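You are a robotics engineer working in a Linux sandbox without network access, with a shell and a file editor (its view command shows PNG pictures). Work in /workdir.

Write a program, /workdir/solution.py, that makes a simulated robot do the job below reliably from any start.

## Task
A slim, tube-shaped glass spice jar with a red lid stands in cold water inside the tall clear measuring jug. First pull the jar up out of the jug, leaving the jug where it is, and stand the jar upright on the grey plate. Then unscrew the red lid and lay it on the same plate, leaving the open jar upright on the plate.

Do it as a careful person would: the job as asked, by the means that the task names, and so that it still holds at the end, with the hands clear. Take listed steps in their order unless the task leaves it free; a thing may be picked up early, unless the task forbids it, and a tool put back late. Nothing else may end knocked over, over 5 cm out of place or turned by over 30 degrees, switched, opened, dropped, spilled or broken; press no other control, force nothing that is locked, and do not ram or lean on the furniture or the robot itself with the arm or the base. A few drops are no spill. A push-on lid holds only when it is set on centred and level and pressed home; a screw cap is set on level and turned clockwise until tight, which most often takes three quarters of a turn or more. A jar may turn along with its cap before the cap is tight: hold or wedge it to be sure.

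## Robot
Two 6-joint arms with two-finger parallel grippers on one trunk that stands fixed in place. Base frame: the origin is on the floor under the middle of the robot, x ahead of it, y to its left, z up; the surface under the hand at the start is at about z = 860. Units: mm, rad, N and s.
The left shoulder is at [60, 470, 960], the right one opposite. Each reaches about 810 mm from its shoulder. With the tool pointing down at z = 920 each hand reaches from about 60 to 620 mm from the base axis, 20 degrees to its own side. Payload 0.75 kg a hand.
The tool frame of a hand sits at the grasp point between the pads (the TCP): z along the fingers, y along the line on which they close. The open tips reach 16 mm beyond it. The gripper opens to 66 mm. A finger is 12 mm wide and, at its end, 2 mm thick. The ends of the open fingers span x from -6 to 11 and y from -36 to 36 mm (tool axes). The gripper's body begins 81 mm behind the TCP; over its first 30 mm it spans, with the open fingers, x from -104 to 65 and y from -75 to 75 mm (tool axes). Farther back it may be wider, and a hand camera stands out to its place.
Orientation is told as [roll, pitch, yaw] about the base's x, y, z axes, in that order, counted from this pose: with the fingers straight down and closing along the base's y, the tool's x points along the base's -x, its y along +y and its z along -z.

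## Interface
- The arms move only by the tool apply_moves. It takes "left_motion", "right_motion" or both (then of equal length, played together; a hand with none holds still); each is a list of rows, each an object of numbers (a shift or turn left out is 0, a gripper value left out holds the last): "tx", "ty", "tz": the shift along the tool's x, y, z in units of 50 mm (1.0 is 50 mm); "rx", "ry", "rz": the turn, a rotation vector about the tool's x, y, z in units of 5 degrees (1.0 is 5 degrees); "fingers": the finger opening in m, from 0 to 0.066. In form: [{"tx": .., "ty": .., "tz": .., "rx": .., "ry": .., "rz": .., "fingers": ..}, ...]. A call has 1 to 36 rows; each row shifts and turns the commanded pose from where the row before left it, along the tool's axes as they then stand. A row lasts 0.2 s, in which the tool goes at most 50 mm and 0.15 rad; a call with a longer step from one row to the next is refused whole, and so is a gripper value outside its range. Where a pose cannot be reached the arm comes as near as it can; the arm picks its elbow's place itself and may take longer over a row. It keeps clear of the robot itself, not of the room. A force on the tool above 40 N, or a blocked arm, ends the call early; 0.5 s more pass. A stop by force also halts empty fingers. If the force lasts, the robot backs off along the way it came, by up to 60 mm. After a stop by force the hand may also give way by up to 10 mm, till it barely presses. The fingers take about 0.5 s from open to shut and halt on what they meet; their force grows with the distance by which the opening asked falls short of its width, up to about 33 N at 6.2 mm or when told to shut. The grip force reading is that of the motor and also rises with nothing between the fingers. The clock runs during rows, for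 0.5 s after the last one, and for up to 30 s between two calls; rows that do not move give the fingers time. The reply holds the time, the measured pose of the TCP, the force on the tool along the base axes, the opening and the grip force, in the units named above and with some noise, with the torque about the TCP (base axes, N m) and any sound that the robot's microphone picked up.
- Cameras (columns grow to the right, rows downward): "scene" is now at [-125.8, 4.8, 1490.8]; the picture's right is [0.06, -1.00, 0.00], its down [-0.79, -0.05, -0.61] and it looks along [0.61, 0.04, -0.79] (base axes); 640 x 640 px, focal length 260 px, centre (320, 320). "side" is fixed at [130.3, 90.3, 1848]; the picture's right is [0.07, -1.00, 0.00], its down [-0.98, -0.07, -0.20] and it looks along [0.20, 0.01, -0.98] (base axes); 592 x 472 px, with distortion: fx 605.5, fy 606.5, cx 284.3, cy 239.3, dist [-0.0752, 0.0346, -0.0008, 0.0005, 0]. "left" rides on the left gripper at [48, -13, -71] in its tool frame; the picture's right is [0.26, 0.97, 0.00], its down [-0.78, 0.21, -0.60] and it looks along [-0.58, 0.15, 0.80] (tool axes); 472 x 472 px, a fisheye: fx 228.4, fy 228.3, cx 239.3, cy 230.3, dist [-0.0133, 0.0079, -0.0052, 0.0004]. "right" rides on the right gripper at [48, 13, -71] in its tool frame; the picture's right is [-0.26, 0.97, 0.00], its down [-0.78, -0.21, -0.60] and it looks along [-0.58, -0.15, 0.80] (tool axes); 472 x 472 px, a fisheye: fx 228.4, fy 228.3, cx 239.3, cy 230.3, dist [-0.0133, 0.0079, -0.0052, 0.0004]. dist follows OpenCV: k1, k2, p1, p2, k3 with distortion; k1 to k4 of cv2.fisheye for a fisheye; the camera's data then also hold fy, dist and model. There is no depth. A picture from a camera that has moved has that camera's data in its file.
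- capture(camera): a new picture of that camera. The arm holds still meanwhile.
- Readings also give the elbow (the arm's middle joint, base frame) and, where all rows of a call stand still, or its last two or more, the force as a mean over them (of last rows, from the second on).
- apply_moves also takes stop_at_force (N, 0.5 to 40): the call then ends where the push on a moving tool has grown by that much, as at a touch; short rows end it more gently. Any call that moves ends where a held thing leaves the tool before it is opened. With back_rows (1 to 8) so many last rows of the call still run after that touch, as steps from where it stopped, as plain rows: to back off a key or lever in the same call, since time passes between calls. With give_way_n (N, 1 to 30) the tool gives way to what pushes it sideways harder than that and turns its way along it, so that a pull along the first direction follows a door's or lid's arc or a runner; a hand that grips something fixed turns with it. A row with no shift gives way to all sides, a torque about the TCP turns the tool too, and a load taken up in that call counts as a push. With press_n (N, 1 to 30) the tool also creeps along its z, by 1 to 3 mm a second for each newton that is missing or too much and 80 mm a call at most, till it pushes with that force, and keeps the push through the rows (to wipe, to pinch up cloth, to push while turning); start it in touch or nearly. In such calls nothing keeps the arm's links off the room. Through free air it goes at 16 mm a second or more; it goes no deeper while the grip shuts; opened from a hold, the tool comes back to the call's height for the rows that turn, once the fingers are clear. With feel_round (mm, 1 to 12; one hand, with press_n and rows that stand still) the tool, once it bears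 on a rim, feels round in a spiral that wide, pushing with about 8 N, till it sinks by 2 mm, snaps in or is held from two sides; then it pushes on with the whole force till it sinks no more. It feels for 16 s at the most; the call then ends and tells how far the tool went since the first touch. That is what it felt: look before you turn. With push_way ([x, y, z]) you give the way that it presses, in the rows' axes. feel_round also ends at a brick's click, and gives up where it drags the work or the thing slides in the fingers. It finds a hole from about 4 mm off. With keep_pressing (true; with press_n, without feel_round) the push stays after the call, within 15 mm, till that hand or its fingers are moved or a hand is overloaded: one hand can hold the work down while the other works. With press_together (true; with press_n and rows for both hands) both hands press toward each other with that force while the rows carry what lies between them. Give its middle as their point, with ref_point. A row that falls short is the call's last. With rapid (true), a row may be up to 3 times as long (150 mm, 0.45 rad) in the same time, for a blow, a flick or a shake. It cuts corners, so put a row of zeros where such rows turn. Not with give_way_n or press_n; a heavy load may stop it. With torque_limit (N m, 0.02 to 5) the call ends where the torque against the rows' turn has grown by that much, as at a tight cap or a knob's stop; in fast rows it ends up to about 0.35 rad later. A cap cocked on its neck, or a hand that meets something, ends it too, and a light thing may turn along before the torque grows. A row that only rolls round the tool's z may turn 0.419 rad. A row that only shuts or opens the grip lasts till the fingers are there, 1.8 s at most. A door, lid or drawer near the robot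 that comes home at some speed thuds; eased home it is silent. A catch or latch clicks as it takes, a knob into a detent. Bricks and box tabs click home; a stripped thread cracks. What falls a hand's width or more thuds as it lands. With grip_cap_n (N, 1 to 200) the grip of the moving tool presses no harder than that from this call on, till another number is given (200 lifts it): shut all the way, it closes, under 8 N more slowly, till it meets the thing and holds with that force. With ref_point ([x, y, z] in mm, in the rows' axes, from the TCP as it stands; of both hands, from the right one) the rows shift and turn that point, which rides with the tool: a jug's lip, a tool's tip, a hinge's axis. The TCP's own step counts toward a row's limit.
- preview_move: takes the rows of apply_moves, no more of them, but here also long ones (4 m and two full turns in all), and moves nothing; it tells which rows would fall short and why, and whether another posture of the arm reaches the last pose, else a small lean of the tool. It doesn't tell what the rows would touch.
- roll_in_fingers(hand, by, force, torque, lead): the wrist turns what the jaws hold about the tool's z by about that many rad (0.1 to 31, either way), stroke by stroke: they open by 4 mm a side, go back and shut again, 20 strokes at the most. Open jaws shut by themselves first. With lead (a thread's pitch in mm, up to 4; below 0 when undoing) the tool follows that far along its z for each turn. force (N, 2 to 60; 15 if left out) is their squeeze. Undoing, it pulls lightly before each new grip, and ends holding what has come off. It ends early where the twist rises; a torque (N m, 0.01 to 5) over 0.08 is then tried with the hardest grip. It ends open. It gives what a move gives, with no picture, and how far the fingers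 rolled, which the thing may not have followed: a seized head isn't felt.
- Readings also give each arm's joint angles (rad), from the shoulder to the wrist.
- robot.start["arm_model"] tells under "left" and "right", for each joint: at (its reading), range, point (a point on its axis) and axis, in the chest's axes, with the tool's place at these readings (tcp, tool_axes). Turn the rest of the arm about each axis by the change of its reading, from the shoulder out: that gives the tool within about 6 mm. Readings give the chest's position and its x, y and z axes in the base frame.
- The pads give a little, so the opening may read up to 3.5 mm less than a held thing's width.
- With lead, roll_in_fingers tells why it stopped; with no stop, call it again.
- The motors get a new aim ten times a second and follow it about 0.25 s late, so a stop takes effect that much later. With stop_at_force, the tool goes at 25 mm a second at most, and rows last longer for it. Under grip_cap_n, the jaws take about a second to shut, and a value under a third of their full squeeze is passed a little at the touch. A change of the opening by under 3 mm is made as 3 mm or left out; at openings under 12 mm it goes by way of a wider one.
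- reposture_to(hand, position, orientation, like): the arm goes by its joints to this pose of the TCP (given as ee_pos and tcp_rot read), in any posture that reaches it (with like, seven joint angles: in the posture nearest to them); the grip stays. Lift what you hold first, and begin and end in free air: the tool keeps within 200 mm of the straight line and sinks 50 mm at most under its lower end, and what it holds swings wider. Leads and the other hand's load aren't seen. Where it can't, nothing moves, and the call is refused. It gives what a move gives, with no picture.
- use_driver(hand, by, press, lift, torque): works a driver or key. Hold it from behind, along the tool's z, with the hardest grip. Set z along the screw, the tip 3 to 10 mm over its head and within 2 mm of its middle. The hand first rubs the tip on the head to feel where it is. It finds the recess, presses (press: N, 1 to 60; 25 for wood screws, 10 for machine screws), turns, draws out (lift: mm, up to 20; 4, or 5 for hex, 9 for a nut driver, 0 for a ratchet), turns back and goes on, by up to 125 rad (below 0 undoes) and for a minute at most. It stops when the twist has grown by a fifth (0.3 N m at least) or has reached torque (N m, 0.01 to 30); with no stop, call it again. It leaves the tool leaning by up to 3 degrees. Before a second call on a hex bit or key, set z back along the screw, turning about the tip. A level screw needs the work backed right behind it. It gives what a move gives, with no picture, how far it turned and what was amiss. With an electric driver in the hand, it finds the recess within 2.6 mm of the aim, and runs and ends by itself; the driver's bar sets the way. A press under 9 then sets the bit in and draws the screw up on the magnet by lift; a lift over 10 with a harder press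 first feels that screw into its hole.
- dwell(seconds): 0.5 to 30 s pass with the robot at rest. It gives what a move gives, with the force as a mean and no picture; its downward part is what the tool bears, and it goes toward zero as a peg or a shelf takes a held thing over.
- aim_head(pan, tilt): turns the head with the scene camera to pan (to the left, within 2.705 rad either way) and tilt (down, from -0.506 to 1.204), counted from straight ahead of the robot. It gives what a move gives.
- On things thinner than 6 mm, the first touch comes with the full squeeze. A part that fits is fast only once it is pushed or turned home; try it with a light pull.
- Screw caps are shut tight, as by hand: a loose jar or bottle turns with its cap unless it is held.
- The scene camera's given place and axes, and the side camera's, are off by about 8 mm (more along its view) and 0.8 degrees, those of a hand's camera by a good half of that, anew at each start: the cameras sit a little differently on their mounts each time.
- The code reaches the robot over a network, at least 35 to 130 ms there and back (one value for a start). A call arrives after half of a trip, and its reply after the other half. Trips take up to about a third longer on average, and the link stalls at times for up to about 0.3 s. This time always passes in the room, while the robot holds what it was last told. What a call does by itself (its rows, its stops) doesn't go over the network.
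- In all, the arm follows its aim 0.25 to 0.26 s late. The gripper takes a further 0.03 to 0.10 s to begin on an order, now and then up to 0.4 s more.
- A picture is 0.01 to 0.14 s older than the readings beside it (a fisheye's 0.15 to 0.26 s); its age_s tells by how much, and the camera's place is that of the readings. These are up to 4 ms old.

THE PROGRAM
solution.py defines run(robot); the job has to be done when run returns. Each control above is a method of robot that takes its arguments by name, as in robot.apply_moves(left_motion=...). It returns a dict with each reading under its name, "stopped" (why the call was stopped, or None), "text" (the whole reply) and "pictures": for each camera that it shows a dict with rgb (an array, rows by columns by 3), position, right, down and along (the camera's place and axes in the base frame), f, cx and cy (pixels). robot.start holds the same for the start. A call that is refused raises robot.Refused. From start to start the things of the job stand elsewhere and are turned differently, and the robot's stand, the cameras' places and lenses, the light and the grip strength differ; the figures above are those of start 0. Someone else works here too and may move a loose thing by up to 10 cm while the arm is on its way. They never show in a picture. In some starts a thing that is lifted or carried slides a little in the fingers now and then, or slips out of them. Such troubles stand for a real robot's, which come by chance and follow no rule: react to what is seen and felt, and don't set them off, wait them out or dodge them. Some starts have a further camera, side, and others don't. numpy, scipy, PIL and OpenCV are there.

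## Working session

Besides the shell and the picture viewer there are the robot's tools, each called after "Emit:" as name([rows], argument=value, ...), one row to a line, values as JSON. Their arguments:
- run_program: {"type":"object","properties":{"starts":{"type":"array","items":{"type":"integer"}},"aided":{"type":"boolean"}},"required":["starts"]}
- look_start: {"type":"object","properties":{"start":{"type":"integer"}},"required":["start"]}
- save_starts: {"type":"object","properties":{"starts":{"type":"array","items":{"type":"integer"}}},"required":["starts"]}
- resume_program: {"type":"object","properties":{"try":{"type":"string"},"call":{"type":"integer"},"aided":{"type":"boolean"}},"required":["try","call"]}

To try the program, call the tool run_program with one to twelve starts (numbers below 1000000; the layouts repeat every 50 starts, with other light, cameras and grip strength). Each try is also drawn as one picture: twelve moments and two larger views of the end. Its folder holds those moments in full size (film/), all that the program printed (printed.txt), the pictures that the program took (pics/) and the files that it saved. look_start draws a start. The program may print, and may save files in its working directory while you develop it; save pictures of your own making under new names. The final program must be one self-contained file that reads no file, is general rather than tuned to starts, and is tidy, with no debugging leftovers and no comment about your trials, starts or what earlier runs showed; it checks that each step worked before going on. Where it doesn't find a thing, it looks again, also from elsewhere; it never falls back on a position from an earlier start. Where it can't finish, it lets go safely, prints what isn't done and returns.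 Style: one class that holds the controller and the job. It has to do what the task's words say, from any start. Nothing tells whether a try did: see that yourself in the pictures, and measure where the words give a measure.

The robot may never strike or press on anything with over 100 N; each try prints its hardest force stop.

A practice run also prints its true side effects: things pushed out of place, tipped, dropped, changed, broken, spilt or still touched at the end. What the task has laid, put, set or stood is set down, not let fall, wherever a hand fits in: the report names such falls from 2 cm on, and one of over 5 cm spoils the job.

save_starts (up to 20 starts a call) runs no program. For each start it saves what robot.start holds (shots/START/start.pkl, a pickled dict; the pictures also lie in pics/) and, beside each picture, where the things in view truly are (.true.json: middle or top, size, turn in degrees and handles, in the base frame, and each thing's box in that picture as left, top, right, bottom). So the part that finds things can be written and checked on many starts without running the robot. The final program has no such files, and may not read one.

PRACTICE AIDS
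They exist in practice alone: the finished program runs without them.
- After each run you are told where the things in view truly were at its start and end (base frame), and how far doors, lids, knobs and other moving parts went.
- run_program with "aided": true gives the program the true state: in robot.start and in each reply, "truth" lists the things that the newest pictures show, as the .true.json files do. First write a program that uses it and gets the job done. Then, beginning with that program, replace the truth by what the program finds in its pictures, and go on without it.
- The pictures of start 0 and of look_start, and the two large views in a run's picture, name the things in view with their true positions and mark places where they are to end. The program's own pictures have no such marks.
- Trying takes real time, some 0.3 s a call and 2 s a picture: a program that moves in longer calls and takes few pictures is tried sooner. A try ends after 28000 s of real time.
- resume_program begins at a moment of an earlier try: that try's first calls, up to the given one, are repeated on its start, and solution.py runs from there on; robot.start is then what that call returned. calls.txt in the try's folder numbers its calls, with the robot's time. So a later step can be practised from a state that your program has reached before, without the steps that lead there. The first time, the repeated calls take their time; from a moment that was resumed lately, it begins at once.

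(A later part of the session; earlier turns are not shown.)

Emit:
run_program(starts=[5008,5103,5239,5306,5411,5534,5617,5721,5823,5936,6002,6126], aided=true)

```text
start 5008: the program ran to its end; ended at 172 s after 91 calls; force stops 0; side effects: saffron jar tipped; picture: runs/038_start5008/film.png
truly, at the start (base frame, mm): saffron jar middle [440.0, 59.0, 914.0], turned -90.0 degrees; side plate middle [387.0, -175.0, 870.0], turned -114.0 degrees; lid middle [440.0, 59.0, 958.0], turned -90.0 degrees; measuring jug middle [455.0, 59.0, 932.0], turned 0.0 degrees; utensil drawer middle [513.0, 60.0, 742.0], slid to 0.0 (shut 0.0, open 340.0)
truly, at the end (base frame, mm): saffron jar middle [416.0, 65.0, 911.0], turned -68.0 degrees; side plate middle [387.0, -175.0, 870.0], turned -114.0 degrees; lid middle [407.0, 96.0, 942.0], turned -68.0 degrees; measuring jug middle [432.0, 67.0, 932.0], turned 2.0 degrees; pestle middle [630.0, 359.0, 879.0], turned -82.0 degrees
truly, parts that move: utensil drawer slides from 0 (shut) to 340 (open) mm: 0 at the start, 0 to 0 on the way, 0 at the end
Trouble in stand_jar: stopped in row 8 (left hand): the held thing left the tool; the commanded pose is now the measured one
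Trouble in stand_jar: the lid is not where it was
Trouble in stand_jar: the lid is not where it was

start 5103: the program ran to its end; ended at 180 s after 89 calls; force stops 0; side effects: saffron jar tipped; measuring jug was pushed out of place; picture: runs/038_start5103/film.png
truly, at the start (base frame, mm): saffron jar middle [440.0, 66.0, 914.0], turned -90.0 degrees; side plate middle [437.0, -189.0, 870.0], turned 113.0 degrees; lid middle [440.0, 66.0, 958.0], turned -90.0 degrees; measuring jug middle [455.0, 66.0, 932.0], turned 0.0 degrees; utensil drawer middle [513.0, 60.0, 742.0], slid to 0.0 (shut 0.0, open 340.0); dish of chopped pistachios middle [650.0, 200.0, 875.0], turned -90.0 degrees
truly, at the end (base frame, mm): saffron jar middle [458.0, 121.0, 910.0], turned -42.0 degrees; side plate middle [437.0, -189.0, 870.0], turned 113.0 degrees; lid middle [435.0, 145.0, 939.0], turned -42.0 degrees; measuring jug middle [468.0, 110.0, 932.0], turned -48.0 degrees; pestle middle [630.0, 366.0, 879.0], turned -82.0 degrees
truly, parts that move: utensil drawer slides from 0 (shut) to 340 (open) mm: 0 at the start, 0 to 0 on the way, 0 at the end
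Trouble in stand_jar: the lid is not where it was
Trouble in stand_jar: the lid is not where it was
Trouble in stand_jar: the lid is not where it was
Trouble in clear_hands: left hand out of reach, approached as far as the arm can

start 5239: the program ran to its end; ended at 176 s after 103 calls; force stops 0; side effects: none; picture: runs/038_start5239/film.png
truly, at the start (base frame, mm): saffron jar middle [440.0, 44.0, 914.0], turned -90.0 degrees; side plate middle [402.0, -346.0, 870.0], turned 10.0 degrees; lid middle [440.0, 44.0, 958.0], turned -90.0 degrees; measuring jug middle [455.0, 44.0, 932.0], turned 0.0 degrees; utensil drawer middle [513.0, 60.0, 742.0], slid to 0.0 (shut 0.0, open 340.0); dish of chopped pistachios middle [650.0, 200.0, 875.0], turned -90.0 degrees
truly, at the end (base frame, mm): saffron jar middle [410.0, -345.0, 916.0], turned 157.0 degrees; side plate middle [399.0, -347.0, 870.0], turned 10.0 degrees; lid middle [410.0, -345.0, 961.0], turned 157.0 degrees; spatula middle [680.0, -485.0, 864.0], turned -8.0 degrees; measuring jug middle [456.0, 41.0, 932.0], turned 2.0 degrees; mixing bowl middle [750.0, -200.0, 919.0], turned -90.0 degrees; teaspoon middle [690.0, -545.0, 867.0], turned -5.0 degrees; pestle middle [630.0, 344.0, 879.0], turned -82.0 degrees; linen drawer middle [513.0, -620.0, 742.0], slid to 0.0 (shut 0.0, open 340.0)
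truly, parts that move: utensil drawer slides from 0 (shut) to 340 (open) mm: 0 at the start, 0 to 0 on the way, 0 at the end; linen drawer slides from 0 (shut) to 340 (open) mm: 0 at the start, 0 to 0 on the way, 0 at the end

start 5306: the program ran to its end; ended at 183 s after 103 calls; force stops 0; side effects: none; picture: runs/038_start5306/film.png
truly, at the start (base frame, mm): saffron jar middle [490.0, 117.0, 914.0], turned -90.0 degrees; side plate middle [449.0, -134.0, 870.0], turned 14.0 degrees; lid middle [490.0, 117.0, 958.0], turned -90.0 degrees; measuring jug middle [505.0, 117.0, 932.0], turned 0.0 degrees
truly, at the end (base frame, mm): saffron jar middle [461.0, -135.0, 916.0], turned 11.0 degrees; side plate middle [449.0, -134.0, 870.0], turned 14.0 degrees; lid middle [461.0, -135.0, 961.0], turned 11.0 degrees; measuring jug middle [490.0, 131.0, 932.0], turned -14.0 degrees; mixing bowl middle [800.0, -150.0, 919.0], turned -90.0 degrees; pinch bowl middle [763.0, 39.0, 881.0], turned -90.0 degrees
truly, parts that move: utensil drawer slides from 0 (shut) to 340 (open) mm: 0 at the start, 0 to 0 on the way, 0 at the end

start 5411: the program ran to its end; ended at 162 s after 91 calls; force stops 0; side effects: none; picture: runs/038_start5411/film.png
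truly, at the start (base frame, mm): saffron jar middle [440.0, 62.0, 914.0], turned -90.0 degrees; side plate middle [398.0, -212.0, 870.0], turned 110.0 degrees; lid middle [440.0, 62.0, 958.0], turned -90.0 degrees; measuring jug middle [455.0, 62.0, 932.0], turned 0.0 degrees; utensil drawer middle [513.0, 60.0, 742.0], slid to 0.0 (shut 0.0, open 340.0); dish of chopped pistachios middle [650.0, 200.0, 875.0], turned -90.0 degrees
truly, at the end (base frame, mm): saffron jar middle [404.0, -208.0, 916.0], turned -28.0 degrees; side plate middle [398.0, -212.0, 870.0], turned 110.0 degrees; lid middle [404.0, -208.0, 961.0], turned -28.0 degrees; measuring jug middle [450.0, 68.0, 932.0], turned 5.0 degrees; mixing bowl middle [750.0, -200.0, 919.0], turned -90.0 degrees; pestle middle [630.0, 362.0, 879.0], turned -82.0 degrees; pinch bowl middle [713.0, -11.0, 881.0], turned -90.0 degrees
truly, parts that move: utensil drawer slides from 0 (shut) to 340 (open) mm: 0 at the start, 0 to 0 on the way, 0 at the end; linen drawer slides from 0 (shut) to 340 (open) mm: 0 at the start, 0 to 0 on the way, 0 at the end

start 5534: the program ran to its end; ended at 169 s after 87 calls; force stops 0; side effects: saffron jar tipped; picture: runs/038_start5534/film.png
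truly, at the start (base frame, mm): saffron jar middle [490.0, 136.0, 914.0], turned -90.0 degrees; side plate middle [424.0, -144.0, 870.0], turned -99.0 degrees; lid middle [490.0, 136.0, 958.0], turned -90.0 degrees; measuring jug middle [505.0, 136.0, 932.0], turned 0.0 degrees; utensil drawer middle [563.0, 160.0, 742.0], slid to 0.0 (shut 0.0, open 340.0); dish of chopped pistachios middle [700.0, 300.0, 875.0], turned -90.0 degrees; pestle middle [680.0, 436.0, 879.0], turned -82.0 degrees
truly, at the end (base frame, mm): saffron jar middle [468.0, 180.0, 912.0], turned -126.0 degrees; side plate middle [424.0, -144.0, 870.0], turned -99.0 degrees; lid middle [443.0, 199.0, 943.0], turned -126.0 degrees; measuring jug middle [488.0, 182.0, 932.0], turned -19.0 degrees
truly, parts that move: utensil drawer slides from 0 (shut) to 340 (open) mm: 0 at the start, 0 to 0 on the way, 0 at the end
Trouble in stand_jar: the lid is not where it was
Trouble in stand_jar: the lid is not where it was
Trouble in stand_jar: the lid is not where it was

start 5617: the program ran to its end; ended at 146 s after 90 calls; force stops 0; side effects: none; picture: runs/038_start5617/film.png
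truly, at the start (base frame, mm): saffron jar middle [490.0, 250.0, 914.0], turned -90.0 degrees; side plate middle [457.0, -13.0, 870.0], turned -44.0 degrees; lid middle [490.0, 250.0, 958.0], turned -90.0 degrees; measuring jug middle [505.0, 250.0, 932.0], turned 0.0 degrees; linen drawer middle [563.0, -520.0, 742.0], slid to 0.0 (shut 0.0, open 340.0); spatula middle [730.0, -385.0, 864.0], turned -8.0 degrees; teaspoon middle [740.0, -445.0, 867.0], turned -5.0 degrees; nankhatai round middle [700.0, -705.0, 873.0], turned 10.0 degrees
truly, at the end (base frame, mm): saffron jar middle [464.0, -6.0, 916.0], turned 32.0 degrees; side plate middle [456.0, -14.0, 870.0], turned -44.0 degrees; lid middle [464.0, -6.0, 961.0], turned 32.0 degrees; measuring jug middle [501.0, 251.0, 932.0], turned -2.0 degrees
truly, parts that move: linen drawer slides from 0 (shut) to 340 (open) mm: 0 at the start, 0 to 0 on the way, 0 at the end; utensil drawer slides from 0 (shut) to 340 (open) mm: 0 at the start, 0 to 0 on the way, 0 at the end

start 5721: the program ran to its end; ended at 161 s after 96 calls; force stops 0; side effects: none; picture: runs/038_start5721/film.png
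truly, at the start (base frame, mm): saffron jar middle [390.0, 82.0, 914.0], turned -90.0 degrees; side plate middle [328.0, -228.0, 870.0], turned 75.0 degrees; lid middle [390.0, 82.0, 958.0], turned -90.0 degrees; measuring jug middle [405.0, 82.0, 932.0], turned 0.0 degrees; utensil drawer middle [463.0, 110.0, 742.0], slid to 0.0 (shut 0.0, open 340.0); dish of chopped pistachios middle [600.0, 250.0, 875.0], turned -90.0 degrees; pinch bowl middle [663.0, 39.0, 881.0], turned -90.0 degrees
truly, at the end (base frame, mm): saffron jar middle [321.0, -220.0, 916.0], turned -82.0 degrees; side plate middle [328.0, -228.0, 870.0], turned 75.0 degrees; lid middle [321.0, -220.0, 961.0], turned -82.0 degrees; measuring jug middle [395.0, 79.0, 932.0], turned -12.0 degrees; pestle middle [580.0, 382.0, 879.0], turned -82.0 degrees; dish of chopped pistachios middle [600.0, 250.0, 875.0], turned -90.0 degrees; mixing bowl middle [700.0, -150.0, 919.0], turned -90.0 degrees
truly, parts that move: utensil drawer slides from 0 (shut) to 340 (open) mm: 0 at the start, 0 to 0 on the way, 0 at the end; linen drawer slides from 0 (shut) to 340 (open) mm: 0 at the start, 0 to 0 on the way, 0 at the end

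start 5823: the program ran to its end; ended at 162 s after 88 calls; force stops 0; side effects: saffron jar tipped; picture: runs/038_start5823/film.png
truly, at the start (base frame, mm): saffron jar middle [440.0, 65.0, 914.0], turned -90.0 degrees; side plate middle [387.0, -154.0, 870.0], turned -170.0 degrees; lid middle [440.0, 65.0, 958.0], turned -90.0 degrees; measuring jug middle [455.0, 65.0, 932.0], turned 0.0 degrees; dish of chopped pistachios middle [650.0, 200.0, 875.0], turned -90.0 degrees; utensil drawer middle [513.0, 60.0, 742.0], slid to 0.0 (shut 0.0, open 340.0); pestle middle [630.0, 365.0, 879.0], turned -82.0 degrees
truly, at the end (base frame, mm): saffron jar middle [397.0, 64.0, 911.0], turned -140.0 degrees; side plate middle [387.0, -154.0, 870.0], turned -170.0 degrees; lid middle [385.0, 94.0, 942.0], turned -140.0 degrees; measuring jug middle [415.0, 63.0, 932.0], turned -13.0 degrees; pestle middle [630.0, 365.0, 879.0], turned -82.0 degrees
truly, parts that move: utensil drawer slides from 0 (shut) to 340 (open) mm: 0 at the start, 0 to 0 on the way, 0 at the end
Trouble in stand_jar: the lid is not where it was
Trouble in stand_jar: the jar is not seen in the jug
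Trouble in stand_jar: the lid is not where it was

start 5936: the program ran to its end; ended at 193 s after 109 calls; force stops 3, the hardest at 40 N; side effects: saffron jar/cap is still touched; picture: runs/038_start5936/film.png
truly, at the start (base frame, mm): saffron jar middle [440.0, 78.0, 914.0], turned -90.0 degrees; side plate middle [438.0, -150.0, 870.0], turned 110.0 degrees; lid middle [440.0, 78.0, 958.0], turned -90.0 degrees; measuring jug middle [455.0, 78.0, 932.0], turned 0.0 degrees; utensil drawer middle [513.0, 60.0, 742.0], slid to 0.0 (shut 0.0, open 340.0); dish of chopped pistachios middle [650.0, 200.0, 875.0], turned -90.0 degrees
truly, at the end (base frame, mm): saffron jar middle [210.0, 80.0, 1008.0], turned 81.0 degrees; side plate middle [438.0, -150.0, 870.0], turned 110.0 degrees; lid middle [214.0, 78.0, 1053.0], turned 81.0 degrees; measuring jug middle [460.0, 81.0, 932.0], turned 2.0 degrees; utensil drawer middle [513.0, 60.0, 742.0], slid to 0.0 (shut 0.0, open 340.0)
truly, parts that move: utensil drawer slides from 0 (shut) to 340 (open) mm: 0 at the start, 0 to 0 on the way, 0 at the end
Trouble in stand_jar: stopped in row 5 (right hand): the force on the tool passed its limit at 40 N (the readings are from after the stop) (hand on the other arm); the commanded pose is now the measured one
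Trouble in stand_jar: stopped in row 5 (right hand): the force on the tool passed its limit at 40 N (the readings are from after the stop) (hand on the other arm); the commanded pose is now the measured one
Trouble in stand_jar: stopped in row 3 (right hand): the force on the tool passed its limit at 40 N (the readings are from after the stop) (hand on the other arm); the commanded pose is now the measured one

start 6002: the program ran to its end; ended at 261 s after 149 calls; force stops 0; side effects: none; picture: runs/038_start6002/film.png
truly, at the start (base frame, mm): saffron jar middle [490.0, 214.0, 914.0], turned -90.0 degrees; side plate middle [459.0, 11.0, 870.0], turned 11.0 degrees; lid middle [490.0, 214.0, 958.0], turned -90.0 degrees; measuring jug middle [505.0, 214.0, 932.0], turned 0.0 degrees; utensil drawer middle [563.0, 110.0, 742.0], slid to 0.0 (shut 0.0, open 340.0)
truly, at the end (base frame, mm): saffron jar middle [457.0, 15.0, 916.0], turned 22.0 degrees; side plate middle [459.0, 11.0, 870.0], turned 11.0 degrees; lid middle [457.0, 15.0, 961.0], turned 22.0 degrees; measuring jug middle [479.0, 206.0, 932.0], turned -2.0 degrees; utensil drawer middle [563.0, 110.0, 742.0], slid to 0.0 (shut 0.0, open 340.0); dish of chopped pistachios middle [700.0, 250.0, 875.0], turned -90.0 degrees
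truly, parts that move: utensil drawer slides from 0 (shut) to 340 (open) mm: 0 at the start, 0 to 0 on the way, 0 at the end
Trouble in stand_jar: stopped in row 8 (left hand): the held thing left the tool; the commanded pose is now the measured one
Trouble in stand_jar: stopped in row 13 (left hand): the held thing left the tool; the commanded pose is now the measured one

start 6126: the program ran to its end; ended at 115 s after 73 calls; force stops 0; side effects: none; picture: runs/038_start6126/film.png
truly, at the start (base frame, mm): saffron jar middle [390.0, 243.0, 914.0], turned -90.0 degrees; side plate middle [378.0, 46.0, 870.0], turned -16.0 degrees; lid middle [390.0, 243.0, 958.0], turned -90.0 degrees; measuring jug middle [405.0, 243.0, 932.0], turned 0.0 degrees; spatula middle [630.0, -385.0, 864.0], turned -8.0 degrees; linen drawer middle [463.0, -520.0, 742.0], slid to 0.0 (shut 0.0, open 340.0); teaspoon middle [640.0, -445.0, 867.0], turned -5.0 degrees; nankhatai round middle [600.0, -705.0, 873.0], turned 10.0 degrees; nankhatai round middle [710.0, -705.0, 873.0], turned -172.0 degrees; dish of chopped pistachios middle [600.0, 300.0, 875.0], turned -90.0 degrees; nankhatai round middle [600.0, -815.0, 873.0], turned 160.0 degrees
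truly, at the end (base frame, mm): saffron jar middle [372.0, 55.0, 916.0], turned 20.0 degrees; side plate middle [378.0, 46.0, 870.0], turned -17.0 degrees; lid middle [372.0, 55.0, 961.0], turned 20.0 degrees; measuring jug middle [386.0, 241.0, 932.0], turned -1.0 degrees; utensil drawer middle [463.0, 160.0, 742.0], slid to 0.0 (shut 0.0, open 340.0); pinch bowl middle [663.0, 89.0, 881.0], turned -90.0 degrees; dish of chopped pistachios middle [600.0, 300.0, 875.0], turned -90.0 degrees; mixing bowl middle [700.0, -100.0, 919.0], turned -90.0 degrees; fluted ramekin middle [737.0, 120.0, 879.0], turned -90.0 degrees
truly, parts that move: linen drawer slides from 0 (shut) to 340 (open) mm: 0 at the start, 0 to 0 on the way, 0 at the end; utensil drawer slides from 0 (shut) to 340 (open) mm: 0 at the start, 0 to 0 on the way, 0 at the end
```

```bash
cd /workdir && ls && wc -l src/*.py && ls runs | tail -15 && for d in runs/038_*; do echo "== $d"; grep -E "angle|MADE|END" $d/log.txt | cut -c1-260; done
```

```text
__pycache__
mk.sh
out
pics
runs
shots
solution.py
src
start0
tools
   565 src/core.py
   393 src/core_old.py
   452 src/core_v2.py
   502 src/core_v3.py
   531 src/core_v4.py
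   531 src/core_v5.py
   554 src/core_v6.py
   569 src/core_v7.py
    96 src/devbase.py
    76 src/exp1.py
    10 src/exp10.py
    25 src/exp11.py
    20 src/exp12.py
    21 src/exp13.py
    16 src/exp14.py
    23 src/exp15.py
    22 src/exp2.py
    83 src/exp3.py
     8 src/exp4.py
     3 src/exp5.py
    37 src/exp6.py
     2 src/exp7.py
     8 src/exp8.py
    12 src/exp9.py
     2 src/full.py
   530 src/job.py
   218 src/job_old.py
   423 src/job_v3.py
   482 src/job_v4.py
   463 src/job_v5.py
   513 src/job_v6.py
   520 src/job_v7.py
    55 src/plate.py
  1095 src/whole.py
  8860 total
037_start3909
037_start4010
037_start4111
038_start5008
038_start5103
038_start5239
038_start5306
038_start5411
038_start5534
038_start5617
038_start5721
038_start5823
038_start5936
038_start6002
038_start6126
== runs/038_start5008
angle -77.21762524342141 28
MADE lid [429  36 958] t0 y-87 | jar [429  36 914] t0 y-87 [448.0, 61.0, 932.0] 7.0
END lid [407  96 942] t47 y-68 | jar [416  65 911] t47 y-68 [432.0, 67.0, 932.0] 2.0
== runs/038_start5103
angle -142.22110697892737 lean
MADE lid [402  67 956] t25 y-104 | jar [420  60 916] t25 y-104 [453.0, 72.0, 932.0] 6.0
END lid [435 145 939] t50 y-42 | jar [458 121 910] t50 y-42 [468.0, 110.0, 932.0] -48.0
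== runs/038_start5239
angle 108.5061348722482 lean
MADE lid [463  25 958] t20 y-90 | jar [451  34 916] t20 y-90 [453.0, 45.0, 932.0] -1.0
END lid [ 410 -345  961] t0 y157 | jar [ 410 -345  916] t0 y157 [456.0, 41.0, 932.0] 2.0
== runs/038_start5306
angle 158.3621572482467 lean
MADE lid [468 147 957] t23 y-94 | jar [478 133 916] t23 y-94 [497.0, 117.0, 932.0] -8.0
END lid [ 461 -135  961] t0 y11 | jar [ 461 -135  916] t0 y11 [490.0, 131.0, 932.0] -14.0
== runs/038_start5411
angle -138.70588367936887 28
MADE lid [422  68 958] t0 y-89 | jar [422  68 914] t0 y-89 [450.0, 68.0, 932.0] 5.0
END lid [ 404 -208  961] t0 y-28 | jar [ 404 -208  916] t0 y-28 [450.0, 68.0, 932.0] 5.0
== runs/038_start5534
angle -147.92026451040584 lean
MADE lid [452 136 956] t26 y-99 | jar [471 132 916] t26 y-99 [502.0, 141.0, 932.0] 5.0
END lid [443 199 943] t45 y-126 | jar [468 180 912] t45 y-126 [488.0, 182.0, 932.0] -19.0
== runs/038_start5617
angle 142.02763029279868 28
MADE lid [476 271 958] t0 y-85 | jar [476 271 914] t0 y-85 [502.0, 250.0, 932.0] -2.0
END lid [464  -6 961] t0 y32 | jar [464  -6 916] t0 y32 [501.0, 251.0, 932.0] -2.0
== runs/038_start5721
angle -100.44207234157466 lean
MADE lid [354  64 957] t22 y-83 | jar [369  71 916] t22 y-83 [398.0, 71.0, 932.0] -11.0
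END lid [ 321 -220  961] t0 y-82 | jar [ 321 -220  916] t0 y-82 [395.0, 79.0, 932.0] -12.0
== runs/038_start5823
angle 161.9340160183759 lean
MADE lid [426 106 952] t32 y-93 | jar [439  86 915] t32 y-93 [451.0, 75.0, 932.0] -5.0
END lid [385  94 942] t46 y-140 | jar [397  64 911] t46 y-140 [415.0, 63.0, 932.0] -13.0
== runs/038_start5936
angle 86.58980670750911 lean
MADE lid [452  86 958] t0 y-103 | jar [452  86 914] t0 y-103 [460.0, 81.0, 932.0] 2.0
END lid [ 214   78 1053] t6 y81 | jar [ 210   80 1008] t6 y81 [460.0, 81.0, 932.0] 2.0
== runs/038_start6002
angle -129.77844702505033 lean
MADE lid [443 196 958] t22 y-94 | jar [459 200 916] t22 y-94 [488.0, 208.0, 932.0] 0.0
END lid [457  15 961] t0 y22 | jar [457  15 916] t0 y22 [479.0, 206.0, 932.0] -2.0
== runs/038_start6126
angle -130.9360961292959 lean
MADE lid [347 231 957] t22 y-82 | jar [363 238 916] t22 y-82 [393.0, 243.0, 932.0] 2.0
END lid [372  55 961] t0 y20 | jar [372  55 916] t0 y20 [386.0, 241.0, 932.0] -1.0
```

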